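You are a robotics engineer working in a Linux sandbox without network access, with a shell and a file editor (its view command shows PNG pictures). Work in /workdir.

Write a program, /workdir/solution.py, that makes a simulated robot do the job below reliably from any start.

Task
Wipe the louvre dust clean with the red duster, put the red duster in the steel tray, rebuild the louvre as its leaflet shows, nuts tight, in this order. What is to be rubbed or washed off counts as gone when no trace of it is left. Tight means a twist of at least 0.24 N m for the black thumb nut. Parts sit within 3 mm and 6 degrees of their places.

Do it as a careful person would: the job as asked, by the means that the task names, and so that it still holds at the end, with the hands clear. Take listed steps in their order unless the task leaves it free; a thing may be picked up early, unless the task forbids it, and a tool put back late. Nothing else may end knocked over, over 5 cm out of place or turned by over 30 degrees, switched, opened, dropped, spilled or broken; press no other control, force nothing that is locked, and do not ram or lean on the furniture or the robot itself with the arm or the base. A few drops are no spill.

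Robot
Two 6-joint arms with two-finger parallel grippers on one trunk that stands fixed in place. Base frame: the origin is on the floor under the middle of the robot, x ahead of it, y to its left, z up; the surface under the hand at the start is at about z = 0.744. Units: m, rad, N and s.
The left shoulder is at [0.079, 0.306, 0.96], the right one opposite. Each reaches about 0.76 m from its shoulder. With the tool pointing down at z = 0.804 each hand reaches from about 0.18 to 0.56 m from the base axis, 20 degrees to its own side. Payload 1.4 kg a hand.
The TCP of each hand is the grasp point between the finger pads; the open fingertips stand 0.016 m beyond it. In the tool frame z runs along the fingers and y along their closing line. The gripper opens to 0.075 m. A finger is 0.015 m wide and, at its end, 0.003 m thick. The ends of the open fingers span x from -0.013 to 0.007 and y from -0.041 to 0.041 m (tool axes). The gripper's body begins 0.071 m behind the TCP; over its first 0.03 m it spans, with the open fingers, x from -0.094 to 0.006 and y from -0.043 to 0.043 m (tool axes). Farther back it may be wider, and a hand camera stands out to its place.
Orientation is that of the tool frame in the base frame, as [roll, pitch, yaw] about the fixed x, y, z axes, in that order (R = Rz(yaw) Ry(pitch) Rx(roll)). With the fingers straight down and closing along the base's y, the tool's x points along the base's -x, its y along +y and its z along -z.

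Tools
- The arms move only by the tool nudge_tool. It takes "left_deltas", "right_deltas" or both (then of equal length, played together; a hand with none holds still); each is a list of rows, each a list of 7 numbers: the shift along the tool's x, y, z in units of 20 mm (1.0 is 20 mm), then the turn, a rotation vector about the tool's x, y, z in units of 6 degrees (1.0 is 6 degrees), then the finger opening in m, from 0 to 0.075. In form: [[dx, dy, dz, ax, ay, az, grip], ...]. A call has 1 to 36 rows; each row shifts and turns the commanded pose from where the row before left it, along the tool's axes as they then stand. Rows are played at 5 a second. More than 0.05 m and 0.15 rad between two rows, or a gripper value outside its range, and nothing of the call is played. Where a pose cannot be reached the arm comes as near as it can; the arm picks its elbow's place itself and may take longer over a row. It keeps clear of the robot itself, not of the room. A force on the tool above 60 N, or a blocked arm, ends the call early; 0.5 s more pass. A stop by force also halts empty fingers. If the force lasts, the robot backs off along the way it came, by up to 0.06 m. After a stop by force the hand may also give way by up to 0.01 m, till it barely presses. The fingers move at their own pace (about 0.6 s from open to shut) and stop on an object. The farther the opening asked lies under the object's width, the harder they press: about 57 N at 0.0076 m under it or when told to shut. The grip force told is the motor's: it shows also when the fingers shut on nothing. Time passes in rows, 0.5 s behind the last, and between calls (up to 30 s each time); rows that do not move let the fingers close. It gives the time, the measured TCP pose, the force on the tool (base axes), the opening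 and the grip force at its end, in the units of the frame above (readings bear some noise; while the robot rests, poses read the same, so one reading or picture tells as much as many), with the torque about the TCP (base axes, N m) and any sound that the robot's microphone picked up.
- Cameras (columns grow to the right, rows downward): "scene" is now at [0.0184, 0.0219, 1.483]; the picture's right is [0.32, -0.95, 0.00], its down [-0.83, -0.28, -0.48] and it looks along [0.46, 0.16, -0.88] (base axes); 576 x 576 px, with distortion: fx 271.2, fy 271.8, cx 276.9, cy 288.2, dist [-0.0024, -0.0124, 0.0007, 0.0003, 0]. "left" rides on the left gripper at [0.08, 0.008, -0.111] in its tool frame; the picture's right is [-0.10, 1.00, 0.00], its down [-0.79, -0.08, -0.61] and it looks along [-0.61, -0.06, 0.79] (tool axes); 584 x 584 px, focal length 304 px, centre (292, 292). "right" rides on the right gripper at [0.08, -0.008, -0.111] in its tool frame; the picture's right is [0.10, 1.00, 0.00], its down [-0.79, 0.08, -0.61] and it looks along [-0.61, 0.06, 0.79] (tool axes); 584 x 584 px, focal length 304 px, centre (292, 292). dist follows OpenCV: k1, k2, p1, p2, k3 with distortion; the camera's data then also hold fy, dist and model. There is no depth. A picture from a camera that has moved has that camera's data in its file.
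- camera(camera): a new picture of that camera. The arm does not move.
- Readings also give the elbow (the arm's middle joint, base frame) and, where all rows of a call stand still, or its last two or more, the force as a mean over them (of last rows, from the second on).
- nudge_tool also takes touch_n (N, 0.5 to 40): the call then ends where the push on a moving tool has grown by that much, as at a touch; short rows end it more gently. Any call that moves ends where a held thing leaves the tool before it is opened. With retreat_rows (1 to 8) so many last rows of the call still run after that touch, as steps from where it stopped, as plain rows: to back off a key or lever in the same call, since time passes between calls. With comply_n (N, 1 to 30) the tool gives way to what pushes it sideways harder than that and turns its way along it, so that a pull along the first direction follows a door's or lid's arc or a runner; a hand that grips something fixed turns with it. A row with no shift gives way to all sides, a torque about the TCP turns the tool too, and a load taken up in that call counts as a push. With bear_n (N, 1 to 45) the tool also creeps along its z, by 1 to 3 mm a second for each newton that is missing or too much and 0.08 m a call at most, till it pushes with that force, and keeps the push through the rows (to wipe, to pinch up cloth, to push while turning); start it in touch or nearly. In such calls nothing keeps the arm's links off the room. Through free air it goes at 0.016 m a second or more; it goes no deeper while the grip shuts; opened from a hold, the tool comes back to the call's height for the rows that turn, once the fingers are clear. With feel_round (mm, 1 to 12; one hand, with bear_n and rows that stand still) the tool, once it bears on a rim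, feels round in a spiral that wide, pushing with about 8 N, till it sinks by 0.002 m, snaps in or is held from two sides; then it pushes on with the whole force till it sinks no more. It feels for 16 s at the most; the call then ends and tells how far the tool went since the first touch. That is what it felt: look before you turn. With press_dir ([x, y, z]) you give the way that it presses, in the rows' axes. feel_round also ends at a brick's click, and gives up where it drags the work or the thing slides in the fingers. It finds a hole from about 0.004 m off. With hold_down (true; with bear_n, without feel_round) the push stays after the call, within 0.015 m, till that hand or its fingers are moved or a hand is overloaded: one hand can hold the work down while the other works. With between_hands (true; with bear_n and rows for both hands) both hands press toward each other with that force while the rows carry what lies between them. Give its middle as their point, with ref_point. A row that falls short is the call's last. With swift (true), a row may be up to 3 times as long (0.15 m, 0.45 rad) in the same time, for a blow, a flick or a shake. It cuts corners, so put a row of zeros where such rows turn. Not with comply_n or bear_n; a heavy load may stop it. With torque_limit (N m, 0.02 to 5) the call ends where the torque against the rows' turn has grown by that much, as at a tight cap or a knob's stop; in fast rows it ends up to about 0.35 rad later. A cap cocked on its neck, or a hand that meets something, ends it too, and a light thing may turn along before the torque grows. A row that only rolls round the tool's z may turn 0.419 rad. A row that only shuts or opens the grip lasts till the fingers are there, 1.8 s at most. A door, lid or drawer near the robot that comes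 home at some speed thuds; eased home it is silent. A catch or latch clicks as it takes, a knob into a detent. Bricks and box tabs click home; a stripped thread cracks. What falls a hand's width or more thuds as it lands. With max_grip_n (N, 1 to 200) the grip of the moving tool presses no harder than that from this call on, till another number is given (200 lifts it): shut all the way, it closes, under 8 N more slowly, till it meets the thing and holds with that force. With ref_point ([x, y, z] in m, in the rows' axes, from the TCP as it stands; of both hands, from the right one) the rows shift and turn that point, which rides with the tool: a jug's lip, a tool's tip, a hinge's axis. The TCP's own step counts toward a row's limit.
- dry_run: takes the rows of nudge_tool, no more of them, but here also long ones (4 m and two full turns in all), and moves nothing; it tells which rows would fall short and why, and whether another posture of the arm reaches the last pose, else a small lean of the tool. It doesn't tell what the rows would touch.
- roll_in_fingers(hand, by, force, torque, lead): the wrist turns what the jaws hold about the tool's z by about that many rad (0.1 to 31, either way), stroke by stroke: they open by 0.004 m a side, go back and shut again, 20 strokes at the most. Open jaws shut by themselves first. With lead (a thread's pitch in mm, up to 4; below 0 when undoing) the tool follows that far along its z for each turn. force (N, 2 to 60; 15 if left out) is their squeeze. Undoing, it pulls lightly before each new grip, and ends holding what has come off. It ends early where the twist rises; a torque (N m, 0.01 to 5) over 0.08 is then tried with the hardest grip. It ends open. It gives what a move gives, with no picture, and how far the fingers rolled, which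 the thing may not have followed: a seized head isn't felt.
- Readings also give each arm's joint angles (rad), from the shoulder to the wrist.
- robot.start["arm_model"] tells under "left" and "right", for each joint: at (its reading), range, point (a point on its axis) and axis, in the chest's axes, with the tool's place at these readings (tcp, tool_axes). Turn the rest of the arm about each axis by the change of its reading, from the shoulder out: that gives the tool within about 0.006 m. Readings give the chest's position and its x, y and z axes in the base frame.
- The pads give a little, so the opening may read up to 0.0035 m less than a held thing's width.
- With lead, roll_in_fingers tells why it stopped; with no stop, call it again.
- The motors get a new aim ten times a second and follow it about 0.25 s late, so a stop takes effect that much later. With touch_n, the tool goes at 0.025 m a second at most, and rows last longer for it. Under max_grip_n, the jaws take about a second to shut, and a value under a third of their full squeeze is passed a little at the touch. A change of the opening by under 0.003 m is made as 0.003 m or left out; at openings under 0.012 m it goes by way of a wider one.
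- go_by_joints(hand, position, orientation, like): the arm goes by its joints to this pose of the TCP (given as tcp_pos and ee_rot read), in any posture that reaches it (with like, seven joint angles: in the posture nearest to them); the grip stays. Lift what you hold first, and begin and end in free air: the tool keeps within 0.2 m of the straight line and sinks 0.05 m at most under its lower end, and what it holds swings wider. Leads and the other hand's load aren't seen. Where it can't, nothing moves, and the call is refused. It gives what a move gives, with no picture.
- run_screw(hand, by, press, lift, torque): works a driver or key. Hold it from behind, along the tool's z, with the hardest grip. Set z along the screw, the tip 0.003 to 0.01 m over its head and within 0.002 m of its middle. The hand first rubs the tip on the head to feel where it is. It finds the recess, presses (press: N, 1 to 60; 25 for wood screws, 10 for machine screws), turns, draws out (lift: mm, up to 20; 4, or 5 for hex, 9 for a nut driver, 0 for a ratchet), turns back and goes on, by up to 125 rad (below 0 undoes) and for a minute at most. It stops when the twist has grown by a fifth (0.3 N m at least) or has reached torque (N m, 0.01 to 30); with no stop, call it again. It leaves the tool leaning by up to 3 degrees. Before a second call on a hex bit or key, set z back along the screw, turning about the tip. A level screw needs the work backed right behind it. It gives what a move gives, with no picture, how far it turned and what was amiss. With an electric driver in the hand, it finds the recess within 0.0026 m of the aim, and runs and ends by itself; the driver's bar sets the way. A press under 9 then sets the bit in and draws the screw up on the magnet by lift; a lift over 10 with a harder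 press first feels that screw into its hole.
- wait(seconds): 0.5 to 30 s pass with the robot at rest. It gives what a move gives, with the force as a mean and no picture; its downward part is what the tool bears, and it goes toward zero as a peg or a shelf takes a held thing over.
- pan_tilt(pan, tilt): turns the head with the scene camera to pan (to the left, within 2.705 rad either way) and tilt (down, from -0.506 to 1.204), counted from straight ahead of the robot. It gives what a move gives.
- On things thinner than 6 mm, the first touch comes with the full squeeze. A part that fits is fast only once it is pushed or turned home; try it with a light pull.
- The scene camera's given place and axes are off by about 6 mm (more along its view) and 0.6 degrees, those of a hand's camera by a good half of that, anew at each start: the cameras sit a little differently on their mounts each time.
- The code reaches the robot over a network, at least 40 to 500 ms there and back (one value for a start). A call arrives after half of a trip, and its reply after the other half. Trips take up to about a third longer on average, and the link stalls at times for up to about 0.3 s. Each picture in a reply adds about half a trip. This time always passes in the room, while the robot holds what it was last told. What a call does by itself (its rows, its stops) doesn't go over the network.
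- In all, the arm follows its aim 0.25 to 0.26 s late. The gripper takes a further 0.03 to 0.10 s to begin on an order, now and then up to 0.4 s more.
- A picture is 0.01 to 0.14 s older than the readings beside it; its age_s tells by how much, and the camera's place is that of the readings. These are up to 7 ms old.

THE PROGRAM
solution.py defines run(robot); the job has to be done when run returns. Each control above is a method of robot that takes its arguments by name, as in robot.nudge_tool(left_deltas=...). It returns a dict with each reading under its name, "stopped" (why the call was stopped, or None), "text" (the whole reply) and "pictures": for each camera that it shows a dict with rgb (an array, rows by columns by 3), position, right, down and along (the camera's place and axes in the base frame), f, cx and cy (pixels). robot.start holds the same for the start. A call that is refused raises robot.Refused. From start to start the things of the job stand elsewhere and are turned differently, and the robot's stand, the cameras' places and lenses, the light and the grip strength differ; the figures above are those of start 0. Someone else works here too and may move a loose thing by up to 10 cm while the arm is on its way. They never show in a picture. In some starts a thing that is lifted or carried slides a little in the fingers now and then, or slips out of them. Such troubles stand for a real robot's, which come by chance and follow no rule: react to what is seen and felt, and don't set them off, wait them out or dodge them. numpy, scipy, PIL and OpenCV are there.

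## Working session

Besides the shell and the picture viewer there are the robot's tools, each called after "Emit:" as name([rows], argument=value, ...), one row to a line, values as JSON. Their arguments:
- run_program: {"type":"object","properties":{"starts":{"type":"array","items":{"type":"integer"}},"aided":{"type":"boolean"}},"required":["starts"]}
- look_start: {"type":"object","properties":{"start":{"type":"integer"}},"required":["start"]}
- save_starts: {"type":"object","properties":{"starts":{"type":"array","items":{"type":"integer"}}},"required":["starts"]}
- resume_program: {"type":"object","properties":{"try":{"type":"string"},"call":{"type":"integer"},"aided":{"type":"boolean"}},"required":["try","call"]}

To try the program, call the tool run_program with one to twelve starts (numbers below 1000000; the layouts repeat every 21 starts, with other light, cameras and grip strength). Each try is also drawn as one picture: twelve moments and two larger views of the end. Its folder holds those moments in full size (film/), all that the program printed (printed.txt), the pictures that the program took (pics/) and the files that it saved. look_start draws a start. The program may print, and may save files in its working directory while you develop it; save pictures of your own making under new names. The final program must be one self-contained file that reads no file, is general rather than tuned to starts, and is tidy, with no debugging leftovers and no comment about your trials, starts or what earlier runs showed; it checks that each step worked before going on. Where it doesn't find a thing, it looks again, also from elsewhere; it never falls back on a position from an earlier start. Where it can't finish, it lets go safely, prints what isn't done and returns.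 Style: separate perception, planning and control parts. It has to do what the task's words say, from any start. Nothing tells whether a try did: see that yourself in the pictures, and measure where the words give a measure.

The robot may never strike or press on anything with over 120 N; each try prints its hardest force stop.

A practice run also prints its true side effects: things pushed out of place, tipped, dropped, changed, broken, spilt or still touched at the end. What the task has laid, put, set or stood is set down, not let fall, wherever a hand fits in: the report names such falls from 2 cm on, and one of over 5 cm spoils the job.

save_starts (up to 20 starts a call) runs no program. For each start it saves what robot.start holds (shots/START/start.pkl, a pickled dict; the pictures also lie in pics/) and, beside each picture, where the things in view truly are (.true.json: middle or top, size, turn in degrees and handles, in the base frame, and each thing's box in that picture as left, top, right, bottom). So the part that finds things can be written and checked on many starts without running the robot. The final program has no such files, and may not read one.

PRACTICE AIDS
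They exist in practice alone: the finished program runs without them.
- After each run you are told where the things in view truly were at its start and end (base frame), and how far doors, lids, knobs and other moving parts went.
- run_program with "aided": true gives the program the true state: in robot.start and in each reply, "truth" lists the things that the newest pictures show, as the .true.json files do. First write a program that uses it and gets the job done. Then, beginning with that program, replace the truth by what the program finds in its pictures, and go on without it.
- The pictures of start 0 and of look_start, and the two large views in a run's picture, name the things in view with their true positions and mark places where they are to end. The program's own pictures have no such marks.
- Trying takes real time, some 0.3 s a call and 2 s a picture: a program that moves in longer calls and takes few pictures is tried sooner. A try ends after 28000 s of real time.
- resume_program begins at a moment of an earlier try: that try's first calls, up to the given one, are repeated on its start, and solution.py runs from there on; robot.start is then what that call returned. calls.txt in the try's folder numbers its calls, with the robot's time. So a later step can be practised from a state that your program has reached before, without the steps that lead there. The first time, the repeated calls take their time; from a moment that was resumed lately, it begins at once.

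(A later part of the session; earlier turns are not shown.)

View /workdir/pics/ends.png

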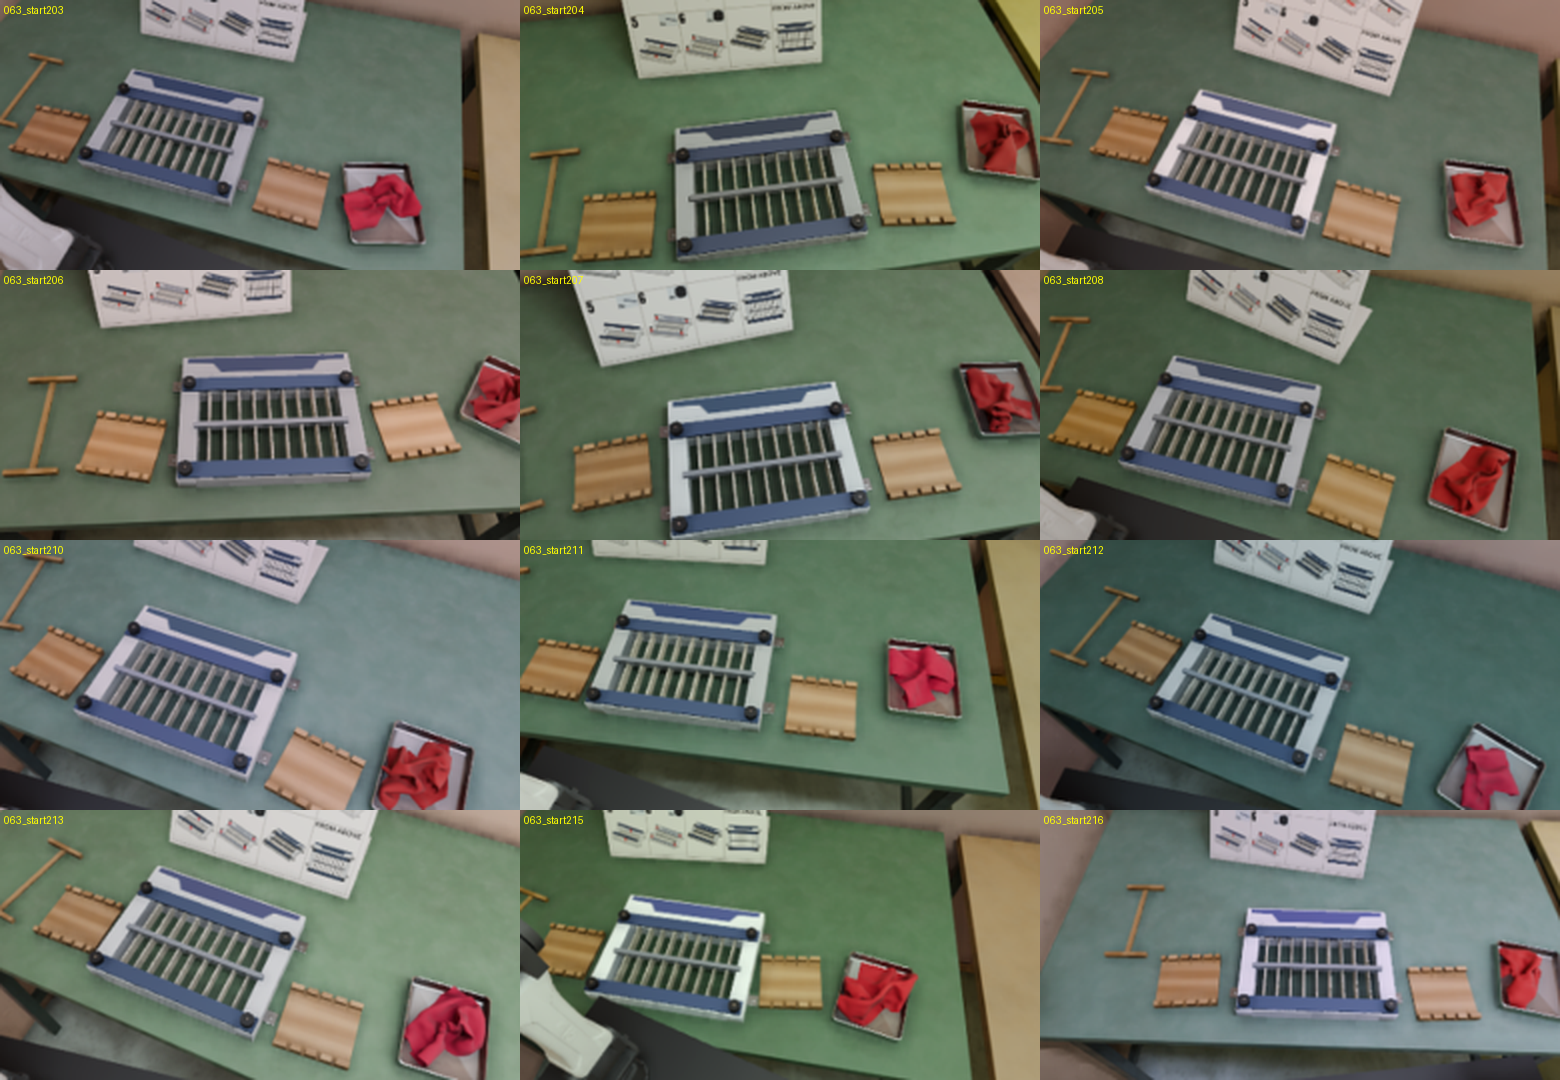

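Emit:
run_program(starts=[209,217,218,219,220,221,222,223,224,230,235,237], aided=false)

```text
start 209: the program ran to its end; ended at 1532 s after 751 calls; force stops 0; side effects: none; picture: runs/064_start209/film.png
truly, at the start (base frame, m): red duster middle [0.62, 0.075, 0.744], its own corners [[0.541, 0.104, 0.743], [0.587, 0.035, 0.732], [0.628, -0.019, 0.742], [0.707, 0.1, 0.736]], 43% lying open; louvre dust middle [0.539, 0.365, 0.768], turned -81.0 degrees; steel tray top [0.484, -0.087, 0.735], turned -80.0 degrees; washed vane middle [0.322, 0.653, 0.752], turned -81.0 degrees; washed vane middle [0.326, 0.627, 0.752], turned -81.0 degrees; washed vane middle [0.33, 0.601, 0.752], turned -81.0 degrees; washed vane middle [0.334, 0.576, 0.752], turned -81.0 degrees; washed vane middle [0.338, 0.55, 0.752], turned -81.0 degrees; washed vane middle [0.409, 0.108, 0.752], turned -79.0 degrees; washed vane middle [0.414, 0.083, 0.752], turned -79.0 degrees; washed vane middle [0.419, 0.057, 0.752], turned -79.0 degrees; washed vane middle [0.424, 0.032, 0.752], turned -79.0 degrees; tie bar middle [0.587, 0.377, 0.739], turned -80.0 degrees; trim strip middle [0.463, 0.825, 0.746], turned -3.0 degrees; trim strip middle [0.46, 0.765, 0.746], turned -3.0 degrees; black thumb nut middle [0.585, 0.569, 0.738], turned 75.0 degrees
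truly, at the end (base frame, m): red duster middle [0.484, -0.088, 0.753], its own corners [[0.522, -0.041, 0.745], [0.439, -0.05, 0.736], [0.503, -0.141, 0.736], [0.552, -0.032, 0.738]], 34% lying open; steel tray top [0.484, -0.087, 0.735], turned -80.0 degrees; washed vane middle [0.389, 0.455, 0.754], turned -81.0 degrees; washed vane middle [0.395, 0.427, 0.754], turned -81.0 degrees; washed vane middle [0.4, 0.4, 0.754], turned -81.0 degrees; washed vane middle [0.404, 0.372, 0.754], turned -81.0 degrees; washed vane middle [0.408, 0.344, 0.754], turned -81.0 degrees; washed vane middle [0.413, 0.317, 0.754], turned -81.0 degrees; washed vane middle [0.415, 0.289, 0.754], turned -81.0 degrees; washed vane middle [0.422, 0.261, 0.754], turned -81.0 degrees; washed vane middle [0.425, 0.233, 0.754], turned -81.0 degrees; tie bar middle [0.407, 0.345, 0.768], turned 99.0 degrees; trim strip middle [0.322, 0.33, 0.77], turned 99.0 degrees; trim strip middle [0.494, 0.356, 0.77], turned -81.0 degrees; black thumb nut middle [0.344, 0.184, 0.78], turned 35.0 degrees; black thumb nut middle [0.517, 0.211, 0.78], turned -146.0 degrees
A nut is down and tight at 0.56 N m.
A nut is down and tight at 0.46 N m.
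A nut is down and tight at 0.53 N m.
A nut is down and tight at 0.48 N m.
The job is done.

start 217: the program ran to its end; ended at 2093 s after 896 calls; force stops 0; side effects: none; picture: runs/064_start217/film.png
truly, at the start (base frame, m): red duster middle [0.56, -0.194, 0.756], its own corners [[0.51, -0.157, 0.739], [0.542, -0.217, 0.738], [0.604, -0.255, 0.738], [0.603, -0.162, 0.745]], 30% lying open; louvre dust middle [0.465, 0.074, 0.774], turned -77.0 degrees; washed vane middle [0.221, 0.337, 0.758], turned -74.0 degrees; washed vane middle [0.228, 0.312, 0.758], turned -74.0 degrees; washed vane middle [0.235, 0.287, 0.758], turned -74.0 degrees; washed vane middle [0.242, 0.262, 0.758], turned -74.0 degrees; washed vane middle [0.25, 0.237, 0.758], turned -74.0 degrees; washed vane middle [0.377, -0.178, 0.758], turned -64.0 degrees; washed vane middle [0.388, -0.202, 0.758], turned -64.0 degrees; washed vane middle [0.399, -0.225, 0.758], turned -64.0 degrees; washed vane middle [0.411, -0.248, 0.758], turned -64.0 degrees; tie bar middle [0.577, 0.134, 0.745], turned 96.0 degrees; trim strip middle [0.286, 0.515, 0.752], turned 11.0 degrees; trim strip middle [0.298, 0.456, 0.752], turned 11.0 degrees; black thumb nut middle [0.405, 0.39, 0.744], turned 20.0 degrees; black thumb nut middle [0.333, 0.045, 0.744], turned -98.0 degrees
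truly, at the end (base frame, m): red duster middle [0.497, -0.432, 0.762], its own corners [[0.477, -0.405, 0.742], [0.48, -0.439, 0.742], [0.548, -0.462, 0.742], [0.506, -0.418, 0.742]], 20% lying open; washed vane middle [0.309, 0.152, 0.76], turned -77.0 degrees; washed vane middle [0.316, 0.125, 0.76], turned -77.0 degrees; washed vane middle [0.337, 0.044, 0.76], turned -77.0 degrees; washed vane middle [0.33, 0.07, 0.76], turned -77.0 degrees; washed vane middle [0.324, 0.098, 0.76], turned -77.0 degrees; washed vane middle [0.342, 0.016, 0.76], turned -77.0 degrees; washed vane middle [0.349, -0.011, 0.76], turned -77.0 degrees; washed vane middle [0.356, -0.038, 0.76], turned -77.0 degrees; washed vane middle [0.362, -0.066, 0.76], turned -77.0 degrees; tie bar middle [0.336, 0.044, 0.774], turned 103.0 degrees; trim strip middle [0.421, 0.063, 0.776], turned -77.0 degrees; trim strip middle [0.251, 0.022, 0.776], turned -77.0 degrees; black thumb nut middle [0.455, -0.081, 0.786], turned -32.0 degrees; black thumb nut middle [0.387, 0.207, 0.786], turned -69.0 degrees; black thumb nut middle [0.285, -0.121, 0.786], turned 135.0 degrees
A nut is down and tight at 0.53 N m.
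A nut is down and tight at 0.47 N m.
A nut is down and tight at 0.60 N m.
A nut is down and tight at 0.50 N m.
The job is done.

start 218: the program ran to its end; ended at 1482 s after 767 calls; force stops 0; side effects: none; picture: runs/064_start218/film.png
truly, at the start (base frame, m): red duster middle [0.556, -0.166, 0.751], its own corners [[0.514, -0.14, 0.735], [0.482, -0.171, 0.734], [0.519, -0.19, 0.736], [0.608, -0.193, 0.738]], 33% lying open; louvre dust middle [0.54, 0.153, 0.77], turned -103.0 degrees; steel tray top [0.268, -0.258, 0.738], turned -85.0 degrees; washed vane middle [0.473, 0.499, 0.755], turned -105.0 degrees; washed vane middle [0.466, 0.474, 0.755], turned -105.0 degrees; washed vane middle [0.459, 0.449, 0.755], turned -105.0 degrees; washed vane middle [0.452, 0.424, 0.755], turned -105.0 degrees; washed vane middle [0.445, 0.399, 0.755], turned -105.0 degrees; washed vane middle [0.327, -0.034, 0.755], turned -99.0 degrees; washed vane middle [0.323, -0.06, 0.755], turned -99.0 degrees; washed vane middle [0.319, -0.085, 0.755], turned -99.0 degrees; washed vane middle [0.315, -0.111, 0.755], turned -99.0 degrees; tie bar middle [0.634, 0.099, 0.742], turned 62.0 degrees; trim strip middle [0.586, 0.602, 0.749], turned -9.0 degrees; trim strip middle [0.577, 0.543, 0.749], turned -9.0 degrees; black thumb nut middle [0.375, 0.163, 0.74], turned -3.0 degrees
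truly, at the end (base frame, m): red duster middle [0.293, -0.272, 0.754], its own corners [[0.271, -0.249, 0.742], [0.259, -0.276, 0.743], [0.315, -0.262, 0.739], [0.343, -0.294, 0.739]], 21% lying open; steel tray top [0.268, -0.258, 0.738], turned -85.0 degrees; washed vane middle [0.437, 0.293, 0.757], turned -103.0 degrees; washed vane middle [0.43, 0.265, 0.757], turned -103.0 degrees; washed vane middle [0.424, 0.238, 0.757], turned -103.0 degrees; washed vane middle [0.417, 0.211, 0.757], turned -103.0 degrees; washed vane middle [0.411, 0.183, 0.757], turned -103.0 degrees; washed vane middle [0.405, 0.156, 0.757], turned -103.0 degrees; washed vane middle [0.398, 0.129, 0.757], turned -103.0 degrees; washed vane middle [0.392, 0.102, 0.757], turned -103.0 degrees; washed vane middle [0.385, 0.074, 0.757], turned -103.0 degrees; tie bar middle [0.409, 0.184, 0.771], turned 77.0 degrees; trim strip middle [0.325, 0.203, 0.773], turned -104.0 degrees; trim strip middle [0.496, 0.163, 0.773], turned -103.0 degrees; black thumb nut middle [0.529, 0.308, 0.782], turned 0.0 degrees; black thumb nut middle [0.291, 0.059, 0.782], turned -101.0 degrees
A nut is down and tight at 0.50 N m.
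A nut is down and tight at 0.51 N m.
A nut is down and tight at 0.52 N m.
A nut is down and tight at 0.58 N m.
The job is done.

start 219: the program ran to its end; ended at 1492 s after 758 calls; force stops 0; side effects: none; picture: runs/064_start219/film.png
truly, at the start (base frame, m): red duster middle [0.606, 0.012, 0.757], its own corners [[0.584, 0.103, 0.739], [0.574, -0.017, 0.739], [0.664, -0.044, 0.74], [0.635, 0.027, 0.739]], 31% lying open; louvre dust middle [0.462, 0.335, 0.775], turned -84.0 degrees; steel tray top [0.361, -0.128, 0.742], turned -76.0 degrees; washed vane middle [0.257, 0.634, 0.759], turned -94.0 degrees; washed vane middle [0.255, 0.608, 0.759], turned -94.0 degrees; washed vane middle [0.253, 0.582, 0.759], turned -94.0 degrees; washed vane middle [0.251, 0.556, 0.759], turned -94.0 degrees; washed vane middle [0.249, 0.53, 0.759], turned -94.0 degrees; washed vane middle [0.317, 0.079, 0.759], turned -86.0 degrees; washed vane middle [0.319, 0.053, 0.759], turned -86.0 degrees; washed vane middle [0.321, 0.027, 0.759], turned -86.0 degrees; washed vane middle [0.323, 0.001, 0.759], turned -86.0 degrees; tie bar middle [0.563, 0.328, 0.746], turned -102.0 degrees; trim strip middle [0.361, 0.817, 0.753], turned -3.0 degrees; trim strip middle [0.358, 0.757, 0.753], turned -3.0 degrees; black thumb nut middle [0.359, 0.221, 0.745], turned 28.0 degrees
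truly, at the end (base frame, m): red duster middle [0.345, -0.126, 0.762], its own corners [[0.383, -0.054, 0.743], [0.306, -0.083, 0.745], [0.333, -0.096, 0.743], [0.385, -0.155, 0.744]], 32% lying open; steel tray top [0.361, -0.128, 0.742], turned -76.0 degrees; washed vane middle [0.317, 0.432, 0.761], turned -84.0 degrees; washed vane middle [0.321, 0.404, 0.761], turned -84.0 degrees; washed vane middle [0.324, 0.377, 0.761], turned -84.0 degrees; washed vane middle [0.327, 0.349, 0.761], turned -84.0 degrees; washed vane middle [0.33, 0.321, 0.761], turned -84.0 degrees; washed vane middle [0.333, 0.293, 0.761], turned -84.0 degrees; washed vane middle [0.335, 0.265, 0.761], turned -84.0 degrees; washed vane middle [0.338, 0.237, 0.761], turned -84.0 degrees; washed vane middle [0.342, 0.21, 0.761], turned -84.0 degrees; tie bar middle [0.329, 0.322, 0.775], turned 96.0 degrees; trim strip middle [0.243, 0.311, 0.777], turned 96.0 degrees; trim strip middle [0.417, 0.329, 0.777], turned -84.0 degrees; black thumb nut middle [0.401, 0.477, 0.787], turned -4.0 degrees; black thumb nut middle [0.432, 0.183, 0.787], turned -171.0 degrees
A nut is down and tight at 0.70 N m.
A nut is down and tight at 0.62 N m.
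A nut is down and tight at 0.67 N m.
A nut is down and tight at 0.63 N m.
The job is done.

start 220: the program ran to its end; ended at 1819 s after 853 calls; force stops 0; side effects: none; picture: runs/064_start220/film.png
truly, at the start (base frame, m): red duster middle [0.515, -0.155, 0.756], its own corners [[0.454, -0.097, 0.754], [0.47, -0.179, 0.744], [0.487, -0.244, 0.754], [0.605, -0.165, 0.747]], 43% lying open; louvre dust middle [0.554, 0.144, 0.779], turned -104.0 degrees; steel tray top [0.344, -0.277, 0.747], turned -90.0 degrees; washed vane middle [0.455, 0.492, 0.764], turned -99.0 degrees; washed vane middle [0.452, 0.467, 0.764], turned -99.0 degrees; washed vane middle [0.448, 0.441, 0.764], turned -99.0 degrees; washed vane middle [0.444, 0.415, 0.764], turned -99.0 degrees; washed vane middle [0.44, 0.39, 0.764], turned -99.0 degrees; washed vane middle [0.364, -0.058, 0.764], turned -102.0 degrees; washed vane middle [0.359, -0.083, 0.764], turned -102.0 degrees; washed vane middle [0.353, -0.109, 0.764], turned -102.0 degrees; washed vane middle [0.348, -0.134, 0.764], turned -102.0 degrees; tie bar middle [0.657, 0.202, 0.751], turned -103.0 degrees; trim strip middle [0.59, 0.633, 0.758], turned -11.0 degrees; trim strip middle [0.579, 0.574, 0.758], turned -11.0 degrees; black thumb nut middle [0.443, 0.192, 0.749], turned 83.0 degrees
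truly, at the end (base frame, m): red duster middle [0.348, -0.284, 0.762], its own corners [[0.29, -0.226, 0.761], [0.313, -0.257, 0.747], [0.35, -0.256, 0.748], [0.424, -0.308, 0.751]], 25% lying open; steel tray top [0.344, -0.277, 0.747], turned -90.0 degrees; washed vane middle [0.452, 0.284, 0.766], turned -104.0 degrees; washed vane middle [0.446, 0.257, 0.766], turned -104.0 degrees; washed vane middle [0.439, 0.23, 0.766], turned -104.0 degrees; washed vane middle [0.432, 0.203, 0.766], turned -104.0 degrees; washed vane middle [0.426, 0.176, 0.766], turned -104.0 degrees; washed vane middle [0.419, 0.149, 0.766], turned -104.0 degrees; washed vane middle [0.412, 0.122, 0.766], turned -104.0 degrees; washed vane middle [0.405, 0.095, 0.766], turned -104.0 degrees; washed vane middle [0.397, 0.067, 0.766], turned -104.0 degrees; tie bar middle [0.424, 0.176, 0.78], turned 76.0 degrees; trim strip middle [0.339, 0.196, 0.782], turned -104.0 degrees; trim strip middle [0.509, 0.155, 0.782], turned -104.0 degrees; black thumb nut middle [0.474, 0.011, 0.791], turned 37.0 degrees; black thumb nut middle [0.304, 0.054, 0.791], turned -102.0 degrees
A nut is down and tight at 0.49 N m.
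A nut is down and tight at 0.56 N m.
A nut is down and tight at 0.65 N m.
A nut is down and tight at 0.56 N m.
The job is done.

start 221: the program ran to its end; ended at 1607 s after 730 calls; force stops 0; side effects: none; picture: runs/064_start221/film.png
truly, at the start (base frame, m): red duster middle [0.577, -0.028, 0.764], its own corners [[0.589, 0.031, 0.754], [0.53, 0.031, 0.746], [0.564, -0.08, 0.747], [0.64, 0.017, 0.749]], 27% lying open; louvre dust middle [0.521, 0.237, 0.782], turned -95.0 degrees; steel tray top [0.318, -0.22, 0.749], turned -91.0 degrees; washed vane middle [0.406, 0.577, 0.766], turned -93.0 degrees; washed vane middle [0.405, 0.551, 0.766], turned -93.0 degrees; washed vane middle [0.404, 0.525, 0.766], turned -93.0 degrees; washed vane middle [0.402, 0.499, 0.766], turned -93.0 degrees; washed vane middle [0.401, 0.473, 0.766], turned -93.0 degrees; washed vane middle [0.322, 0.018, 0.766], turned -93.0 degrees; washed vane middle [0.321, -0.008, 0.766], turned -93.0 degrees; washed vane middle [0.32, -0.034, 0.766], turned -93.0 degrees; washed vane middle [0.318, -0.059, 0.766], turned -93.0 degrees; tie bar middle [0.656, 0.35, 0.753], turned 81.0 degrees; trim strip middle [0.474, 0.682, 0.76], turned -5.0 degrees; trim strip middle [0.469, 0.622, 0.76], turned -5.0 degrees; black thumb nut middle [0.379, 0.261, 0.752], turned 121.0 degrees
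truly, at the end (base frame, m): red duster middle [0.305, -0.219, 0.763], its own corners [[0.329, -0.216, 0.763], [0.307, -0.159, 0.75], [0.336, -0.199, 0.75], [0.339, -0.211, 0.765]], 23% lying open; steel tray top [0.318, -0.22, 0.749], turned -91.0 degrees; washed vane middle [0.397, 0.36, 0.768], turned -95.0 degrees; washed vane middle [0.396, 0.332, 0.768], turned -95.0 degrees; washed vane middle [0.393, 0.304, 0.768], turned -95.0 degrees; washed vane middle [0.391, 0.276, 0.768], turned -95.0 degrees; washed vane middle [0.388, 0.248, 0.768], turned -95.0 degrees; washed vane middle [0.387, 0.22, 0.768], turned -95.0 degrees; washed vane middle [0.384, 0.192, 0.768], turned -95.0 degrees; washed vane middle [0.382, 0.165, 0.768], turned -95.0 degrees; washed vane middle [0.379, 0.137, 0.768], turned -95.0 degrees; tie bar middle [0.387, 0.249, 0.782], turned -95.0 degrees; trim strip middle [0.476, 0.24, 0.784], turned -95.0 degrees; trim strip middle [0.301, 0.254, 0.784], turned -95.0 degrees; black thumb nut middle [0.487, 0.388, 0.794], turned 131.0 degrees; black thumb nut middle [0.463, 0.093, 0.794], turned 38.0 degrees
A nut is down and tight at 0.59 N m.
A nut is down and tight at 0.47 N m.
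A nut is down and tight at 0.47 N m.
A nut is down and tight at 0.54 N m.
The job is done.

start 222: the program ran to its end; ended at 1955 s after 899 calls; force stops 0; side effects: none; picture: runs/064_start222/film.png
truly, at the start (base frame, m): red duster middle [0.709, -0.143, 0.751], its own corners [[0.623, -0.098, 0.769], [0.692, -0.176, 0.74], [0.661, -0.212, 0.736], [0.731, -0.139, 0.736]], 27% lying open; louvre dust middle [0.599, 0.078, 0.772], turned -79.0 degrees; steel tray top [0.547, -0.408, 0.739], turned -88.0 degrees; washed vane middle [0.419, 0.366, 0.756], turned -91.0 degrees; washed vane middle [0.419, 0.34, 0.756], turned -91.0 degrees; washed vane middle [0.419, 0.314, 0.756], turned -91.0 degrees; washed vane middle [0.418, 0.288, 0.756], turned -91.0 degrees; washed vane middle [0.418, 0.262, 0.756], turned -91.0 degrees; washed vane middle [0.474, -0.19, 0.756], turned -73.0 degrees; washed vane middle [0.482, -0.215, 0.756], turned -73.0 degrees; washed vane middle [0.489, -0.24, 0.756], turned -73.0 degrees; washed vane middle [0.496, -0.265, 0.756], turned -73.0 degrees; tie bar middle [0.681, 0.174, 0.743], turned 116.0 degrees; trim strip middle [0.434, 0.521, 0.75], turned 9.0 degrees; trim strip middle [0.444, 0.462, 0.75], turned 9.0 degrees; black thumb nut middle [0.472, 0.02, 0.741], turned 100.0 degrees
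truly, at the end (base frame, m): red duster middle [0.551, -0.394, 0.75], its own corners [[0.463, -0.348, 0.749], [0.534, -0.422, 0.753], [0.49, -0.4, 0.745], [0.545, -0.404, 0.741]], 25% lying open; steel tray top [0.547, -0.408, 0.739], turned -88.0 degrees; washed vane middle [0.447, 0.163, 0.758], turned -79.0 degrees; washed vane middle [0.452, 0.135, 0.758], turned -79.0 degrees; washed vane middle [0.458, 0.107, 0.758], turned -79.0 degrees; washed vane middle [0.463, 0.079, 0.758], turned -79.0 degrees; washed vane middle [0.469, 0.053, 0.758], turned -79.0 degrees; washed vane middle [0.473, 0.025, 0.758], turned -79.0 degrees; washed vane middle [0.479, -0.002, 0.758], turned -79.0 degrees; washed vane middle [0.484, -0.03, 0.758], turned -79.0 degrees; washed vane middle [0.49, -0.057, 0.758], turned -79.0 degrees; tie bar middle [0.468, 0.052, 0.772], turned 101.0 degrees; trim strip middle [0.383, 0.034, 0.774], turned -79.0 degrees; trim strip middle [0.555, 0.07, 0.774], turned -79.0 degrees; black thumb nut middle [0.583, -0.076, 0.783], turned 88.0 degrees; black thumb nut middle [0.353, 0.18, 0.783], turned -91.0 degrees
A nut is down and tight at 0.49 N m.
A nut is down and tight at 0.56 N m.
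A nut is down and tight at 0.53 N m.
A nut is down and tight at 0.60 N m.
The job is done.

start 223: the program ran to its end; ended at 1771 s after 874 calls; force stops 0; side effects: none; picture: runs/064_start223/film.png
truly, at the start (base frame, m): red duster middle [0.49, -0.432, 0.762], its own corners [[0.479, -0.394, 0.741], [0.42, -0.403, 0.746], [0.492, -0.489, 0.746], [0.521, -0.402, 0.748]], 22% lying open; louvre dust middle [0.479, -0.126, 0.777], turned -99.0 degrees; washed vane middle [0.343, 0.228, 0.761], turned -96.0 degrees; washed vane middle [0.34, 0.202, 0.761], turned -96.0 degrees; washed vane middle [0.337, 0.176, 0.761], turned -96.0 degrees; washed vane middle [0.334, 0.151, 0.761], turned -96.0 degrees; washed vane middle [0.331, 0.125, 0.761], turned -96.0 degrees; washed vane middle [0.26, -0.325, 0.761], turned -101.0 degrees; washed vane middle [0.255, -0.35, 0.761], turned -101.0 degrees; washed vane middle [0.251, -0.376, 0.761], turned -101.0 degrees; washed vane middle [0.246, -0.401, 0.761], turned -101.0 degrees; tie bar middle [0.561, -0.162, 0.749], turned -99.0 degrees; trim strip middle [0.456, 0.33, 0.756], turned -5.0 degrees; trim strip middle [0.451, 0.27, 0.756], turned -5.0 degrees; black thumb nut middle [0.537, 0.423, 0.747], turned -156.0 degrees; black thumb nut middle [0.554, 0.126, 0.747], turned 164.0 degrees
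truly, at the end (base frame, m): red duster middle [0.303, -0.563, 0.764], its own corners [[0.292, -0.517, 0.745], [0.248, -0.507, 0.746], [0.343, -0.602, 0.745], [0.322, -0.556, 0.745]], 19% lying open; steel tray top [0.308, -0.564, 0.745], turned -80.0 degrees; washed vane middle [0.364, 0.005, 0.763], turned -99.0 degrees; washed vane middle [0.362, -0.023, 0.764], turned -99.0 degrees; washed vane middle [0.356, -0.05, 0.764], turned -99.0 degrees; washed vane middle [0.353, -0.079, 0.763], turned -99.0 degrees; washed vane middle [0.349, -0.106, 0.763], turned -99.0 degrees; washed vane middle [0.345, -0.134, 0.763], turned -99.0 degrees; washed vane middle [0.34, -0.161, 0.763], turned -99.0 degrees; washed vane middle [0.336, -0.189, 0.764], turned -99.0 degrees; washed vane middle [0.332, -0.217, 0.764], turned -99.0 degrees; tie bar middle [0.347, -0.107, 0.778], turned -99.0 degrees; trim strip middle [0.436, -0.118, 0.78], turned -99.0 degrees; trim strip middle [0.261, -0.094, 0.78], turned -99.0 degrees; black thumb nut middle [0.284, 0.054, 0.789], turned 177.0 degrees; black thumb nut middle [0.457, 0.027, 0.789], turned 151.0 degrees
A nut is down and tight at 0.48 N m.
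A nut is down and tight at 0.48 N m.
A nut is down and tight at 0.46 N m.
A nut is down and tight at 0.48 N m.
The job is done.

start 224: the program ran to its end; ended at 1477 s after 764 calls; force stops 0; side effects: none; picture: runs/064_start224/film.png
truly, at the start (base frame, m): red duster middle [0.599, 0.096, 0.765], its own corners [[0.571, 0.127, 0.748], [0.526, 0.045, 0.747], [0.642, 0.025, 0.747], [0.649, 0.137, 0.748]], 32% lying open; louvre dust middle [0.508, 0.348, 0.783], turned -86.0 degrees; steel tray top [0.389, -0.114, 0.75], turned -72.0 degrees; washed vane middle [0.303, 0.661, 0.767], turned -83.0 degrees; washed vane middle [0.306, 0.635, 0.767], turned -83.0 degrees; washed vane middle [0.309, 0.609, 0.767], turned -83.0 degrees; washed vane middle [0.312, 0.584, 0.767], turned -83.0 degrees; washed vane middle [0.315, 0.558, 0.767], turned -83.0 degrees; washed vane middle [0.352, 0.096, 0.767], turned -87.0 degrees; washed vane middle [0.353, 0.07, 0.767], turned -87.0 degrees; washed vane middle [0.354, 0.044, 0.767], turned -87.0 degrees; washed vane middle [0.356, 0.018, 0.767], turned -87.0 degrees; tie bar middle [0.569, 0.302, 0.754], turned -89.0 degrees; trim strip middle [0.395, 0.781, 0.761], turned 4.0 degrees; trim strip middle [0.399, 0.722, 0.761], turned 4.0 degrees; black thumb nut middle [0.366, 0.421, 0.753], turned -70.0 degrees
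truly, at the end (base frame, m): red duster middle [0.392, -0.116, 0.769], its own corners [[0.361, -0.077, 0.751], [0.34, -0.064, 0.751], [0.434, -0.129, 0.751], [0.465, -0.122, 0.751]], 28% lying open; steel tray top [0.389, -0.114, 0.75], turned -72.0 degrees; washed vane middle [0.37, 0.423, 0.769], turned -86.0 degrees; washed vane middle [0.369, 0.451, 0.769], turned -86.0 degrees; washed vane middle [0.372, 0.395, 0.769], turned -86.0 degrees; washed vane middle [0.373, 0.367, 0.769], turned -86.0 degrees; washed vane middle [0.376, 0.339, 0.769], turned -86.0 degrees; washed vane middle [0.378, 0.311, 0.769], turned -86.0 degrees; washed vane middle [0.38, 0.283, 0.769], turned -86.0 degrees; washed vane middle [0.38, 0.255, 0.769], turned -86.0 degrees; washed vane middle [0.383, 0.227, 0.769], turned -86.0 degrees; tie bar middle [0.375, 0.337, 0.783], turned -86.0 degrees; trim strip middle [0.463, 0.345, 0.785], turned 94.0 degrees; trim strip middle [0.289, 0.334, 0.785], turned 94.0 degrees; black thumb nut middle [0.473, 0.198, 0.795], turned -139.0 degrees; black thumb nut middle [0.278, 0.481, 0.795], turned 148.0 degrees
A nut is down and tight at 0.48 N m.
A nut is down and tight at 0.83 N m.
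A nut is down and tight at 0.61 N m.
A nut is down and tight at 0.64 N m.
The job is done.

start 230: the program ran to its end; ended at 1793 s after 920 calls; force stops 0; side effects: none; picture: runs/064_start230/film.png
truly, at the start (base frame, m): red duster middle [0.62, 0.075, 0.744], its own corners [[0.541, 0.104, 0.743], [0.587, 0.035, 0.732], [0.628, -0.019, 0.742], [0.707, 0.1, 0.736]], 43% lying open; louvre dust middle [0.539, 0.365, 0.768], turned -81.0 degrees; steel tray top [0.484, -0.087, 0.735], turned -80.0 degrees; washed vane middle [0.322, 0.653, 0.752], turned -81.0 degrees; washed vane middle [0.326, 0.627, 0.752], turned -81.0 degrees; washed vane middle [0.33, 0.601, 0.752], turned -81.0 degrees; washed vane middle [0.334, 0.576, 0.752], turned -81.0 degrees; washed vane middle [0.338, 0.55, 0.752], turned -81.0 degrees; washed vane middle [0.409, 0.108, 0.752], turned -79.0 degrees; washed vane middle [0.414, 0.083, 0.752], turned -79.0 degrees; washed vane middle [0.419, 0.057, 0.752], turned -79.0 degrees; washed vane middle [0.424, 0.032, 0.752], turned -79.0 degrees; tie bar middle [0.587, 0.377, 0.739], turned -80.0 degrees; trim strip middle [0.463, 0.825, 0.746], turned -3.0 degrees; trim strip middle [0.46, 0.765, 0.746], turned -3.0 degrees; black thumb nut middle [0.585, 0.569, 0.738], turned 75.0 degrees
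truly, at the end (base frame, m): red duster middle [0.484, -0.082, 0.753], its own corners [[0.487, -0.02, 0.755], [0.436, -0.052, 0.736], [0.507, -0.133, 0.737], [0.561, -0.052, 0.739]], 31% lying open; steel tray top [0.484, -0.087, 0.735], turned -80.0 degrees; washed vane middle [0.391, 0.455, 0.754], turned -81.0 degrees; washed vane middle [0.395, 0.427, 0.754], turned -81.0 degrees; washed vane middle [0.4, 0.399, 0.754], turned -81.0 degrees; washed vane middle [0.404, 0.371, 0.754], turned -81.0 degrees; washed vane middle [0.409, 0.344, 0.754], turned -81.0 degrees; washed vane middle [0.413, 0.316, 0.754], turned -81.0 degrees; washed vane middle [0.416, 0.288, 0.754], turned -81.0 degrees; washed vane middle [0.422, 0.261, 0.754], turned -81.0 degrees; washed vane middle [0.425, 0.233, 0.754], turned -81.0 degrees; tie bar middle [0.408, 0.343, 0.768], turned -81.0 degrees; trim strip middle [0.322, 0.329, 0.77], turned 99.0 degrees; trim strip middle [0.494, 0.357, 0.77], turned -81.0 degrees; black thumb nut middle [0.344, 0.184, 0.78], turned 32.0 degrees; black thumb nut middle [0.517, 0.211, 0.78], turned -155.0 degrees
A nut is down and tight at 0.56 N m.
A nut is down and tight at 0.56 N m.
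A nut is down and tight at 0.58 N m.
A nut is down and tight at 0.56 N m.
The job is done.

start 235: the program ran to its end; ended at 1724 s after 836 calls; force stops 0; side effects: none; picture: runs/064_start235/film.png
truly, at the start (base frame, m): red duster middle [0.557, -0.414, 0.752], its own corners [[0.574, -0.343, 0.751], [0.588, -0.407, 0.742], [0.666, -0.46, 0.744], [0.535, -0.357, 0.752]], 34% lying open; louvre dust middle [0.581, -0.15, 0.778], turned -101.0 degrees; steel tray top [0.362, -0.579, 0.745], turned -88.0 degrees; washed vane middle [0.489, 0.201, 0.762], turned -101.0 degrees; washed vane middle [0.484, 0.176, 0.762], turned -101.0 degrees; washed vane middle [0.479, 0.15, 0.762], turned -101.0 degrees; washed vane middle [0.474, 0.125, 0.762], turned -101.0 degrees; washed vane middle [0.469, 0.099, 0.762], turned -101.0 degrees; washed vane middle [0.361, -0.34, 0.762], turned -107.0 degrees; washed vane middle [0.354, -0.365, 0.762], turned -107.0 degrees; washed vane middle [0.346, -0.39, 0.762], turned -107.0 degrees; washed vane middle [0.339, -0.415, 0.762], turned -107.0 degrees; tie bar middle [0.644, -0.225, 0.749], turned -87.0 degrees; trim strip middle [0.61, 0.288, 0.756], turned -11.0 degrees; trim strip middle [0.598, 0.229, 0.756], turned -11.0 degrees; black thumb nut middle [0.379, 0.069, 0.748], turned 94.0 degrees
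truly, at the end (base frame, m): red duster middle [0.36, -0.569, 0.761], its own corners [[0.4, -0.52, 0.746], [0.386, -0.578, 0.748], [0.431, -0.585, 0.747], [0.355, -0.518, 0.781]], 24% lying open; steel tray top [0.362, -0.579, 0.745], turned -88.0 degrees; washed vane middle [0.471, -0.014, 0.764], turned -101.0 degrees; washed vane middle [0.467, -0.042, 0.764], turned -101.0 degrees; washed vane middle [0.462, -0.069, 0.764], turned -101.0 degrees; washed vane middle [0.455, -0.097, 0.764], turned -101.0 degrees; washed vane middle [0.451, -0.125, 0.764], turned -101.0 degrees; washed vane middle [0.446, -0.152, 0.764], turned -101.0 degrees; washed vane middle [0.44, -0.179, 0.764], turned -101.0 degrees; washed vane middle [0.435, -0.207, 0.764], turned -101.0 degrees; washed vane middle [0.429, -0.234, 0.764], turned -101.0 degrees; tie bar middle [0.45, -0.124, 0.778], turned -101.0 degrees; trim strip middle [0.536, -0.142, 0.78], turned -101.0 degrees; trim strip middle [0.365, -0.108, 0.78], turned -101.0 degrees; black thumb nut middle [0.565, 0.004, 0.79], turned 125.0 degrees; black thumb nut middle [0.336, -0.253, 0.79], turned 2.0 degrees
A nut is down and tight at 0.48 N m.
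A nut is down and tight at 0.64 N m.
A nut is down and tight at 0.56 N m.
A nut is down and tight at 0.48 N m.
The job is done.

start 237: the program ran to its end; ended at 1731 s after 837 calls; force stops 0; side effects: none; picture: runs/064_start237/film.png
truly, at the start (base frame, m): red duster middle [0.533, -0.454, 0.756], its own corners [[0.594, -0.426, 0.737], [0.458, -0.475, 0.737], [0.512, -0.526, 0.738], [0.527, -0.385, 0.74]], 28% lying open; louvre dust middle [0.54, -0.12, 0.773], turned -97.0 degrees; steel tray top [0.346, -0.575, 0.74], turned -109.0 degrees; washed vane middle [0.419, 0.227, 0.757], turned -93.0 degrees; washed vane middle [0.418, 0.201, 0.757], turned -93.0 degrees; washed vane middle [0.417, 0.175, 0.757], turned -93.0 degrees; washed vane middle [0.415, 0.149, 0.757], turned -93.0 degrees; washed vane middle [0.414, 0.123, 0.757], turned -93.0 degrees; washed vane middle [0.337, -0.334, 0.757], turned -94.0 degrees; washed vane middle [0.336, -0.36, 0.757], turned -94.0 degrees; washed vane middle [0.334, -0.386, 0.757], turned -94.0 degrees; washed vane middle [0.332, -0.412, 0.757], turned -94.0 degrees; tie bar middle [0.598, -0.135, 0.744], turned -103.0 degrees; trim strip middle [0.6, 0.343, 0.751], turned -6.0 degrees; trim strip middle [0.593, 0.283, 0.751], turned -6.0 degrees; black thumb nut middle [0.388, -0.04, 0.743], turned 30.0 degrees
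truly, at the end (base frame, m): red duster middle [0.354, -0.575, 0.755], its own corners [[0.418, -0.588, 0.744], [0.283, -0.508, 0.741], [0.299, -0.597, 0.742], [0.383, -0.524, 0.748]], 26% lying open; steel tray top [0.346, -0.575, 0.74], turned -109.0 degrees; washed vane middle [0.421, 0.007, 0.759], turned -97.0 degrees; washed vane middle [0.419, -0.021, 0.759], turned -97.0 degrees; washed vane middle [0.415, -0.048, 0.759], turned -97.0 degrees; washed vane middle [0.411, -0.075, 0.759], turned -97.0 degrees; washed vane middle [0.407, -0.103, 0.759], turned -97.0 degrees; washed vane middle [0.405, -0.131, 0.759], turned -97.0 degrees; washed vane middle [0.401, -0.159, 0.759], turned -97.0 degrees; washed vane middle [0.398, -0.187, 0.759], turned -97.0 degrees; washed vane middle [0.394, -0.214, 0.759], turned -97.0 degrees; tie bar middle [0.407, -0.104, 0.773], turned -97.0 degrees; trim strip middle [0.321, -0.093, 0.775], turned -98.0 degrees; trim strip middle [0.495, -0.115, 0.775], turned -97.0 degrees; black thumb nut middle [0.476, -0.261, 0.785], turned -16.0 degrees; black thumb nut middle [0.302, -0.239, 0.785], turned 83.0 degrees
A nut is down and tight at 0.55 N m.
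A nut is down and tight at 0.52 N m.
A nut is down and tight at 0.65 N m.
A nut is down and tight at 0.50 N m.
The job is done.
```

```bash
cd /workdir && sed -i 's/(185,135,445,270)/(185,130,475,280)/' dev/ends.py && python dev/ends.py 064 && cmp solution.py keep/solution_063.py && echo same && sed -n 1,25p solution.py && grep -nE "^\s*#" solution.py | grep -v "=====" ; grep -niE "start [0-9]|earlier run|debug|todo|open\(|pickle|imread|imwrite|truth" solution.py; grep -n "print(" solution.py; python - <<'E'
import ast,re,collections
s=open('solution.py').read();t=ast.parse(s)
words=collections.Counter(re.findall(r'[A-Za-z_]\w*',s))
print('unused:',[n.name for n in ast.walk(t) if isinstance(n,(ast.FunctionDef,ast.ClassDef)) and words[n.name]<2],[w for w,c in words.items() if w.isupper() and len(w)>3 and c<2])
E
```

```text
(640, 400)
same
"""Wipes the cooler louvre, puts the duster in the tray and rebuilds the louvre as its leaflet shows.

All places are kept in the louvre's own axes: u away from the robot, v to its left and z up from the
top of the frame, with the origin in the middle of the opening. Poses are 4 x 4 matrices.
"""
import copy
import itertools

import cv2
import numpy as np
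from scipy import ndimage
from scipy.spatial.transform import Rotation

# ======================================================================================================
# Geometry
# ======================================================================================================

DEG = np.pi / 180
UP = np.array([0.0, 0.0, 1.0])


def rot(vector):
    vector = np.asarray(vector, float)
    return Rotation.from_rotvec(vector.reshape(-1, 3)).as_matrix().reshape(vector.shape + (3,))

15:# Geometry
178:# Shapes of the parts and of the hand
398:# Perception: pictures, and shapes fitted to them
754:# Perception: where the hands truly are
846:# Perception: finding things
1137:# Perception: finding parts that have gone astray
1261:# Planning: what stands in the room, and how to keep clear of it
1394:# Planning: how to hold a part
1664:# Control: moving one arm
1860:# Control: looking, and moving through the room
2115:# Control: taking parts up and fitting them
2583:# Control: working with the duster
2726:# The job
2842:        print(f"A nut is down and tight at {torque:.2f} N m.")
2887:                print(f"Not done: {step[0]}, as {problem}.")
2891:            print("Not begun: " + ", ".join(step[0] for step in self.steps) + ".")
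2893:            print("The job is done.")
unused: [] ['INTER_LINEAR', 'BORDER_CONSTANT', 'MORPH_OPEN', 'MORPH_CLOSE']
```

View /workdir/pics/ends.png

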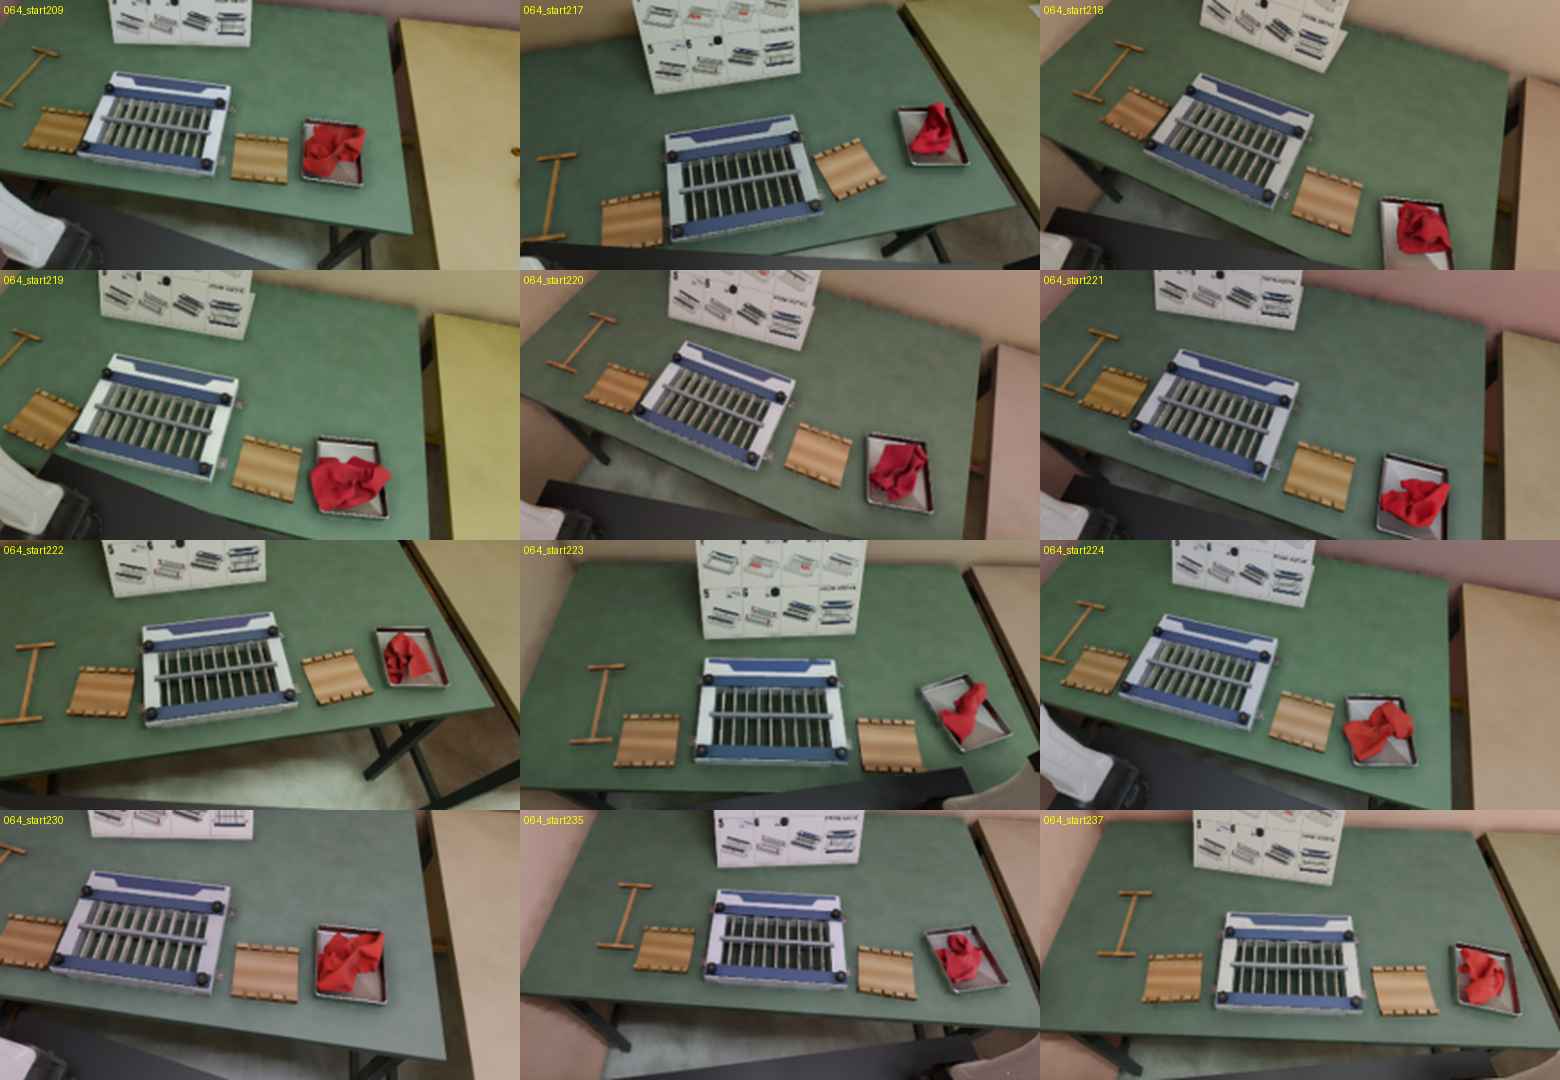

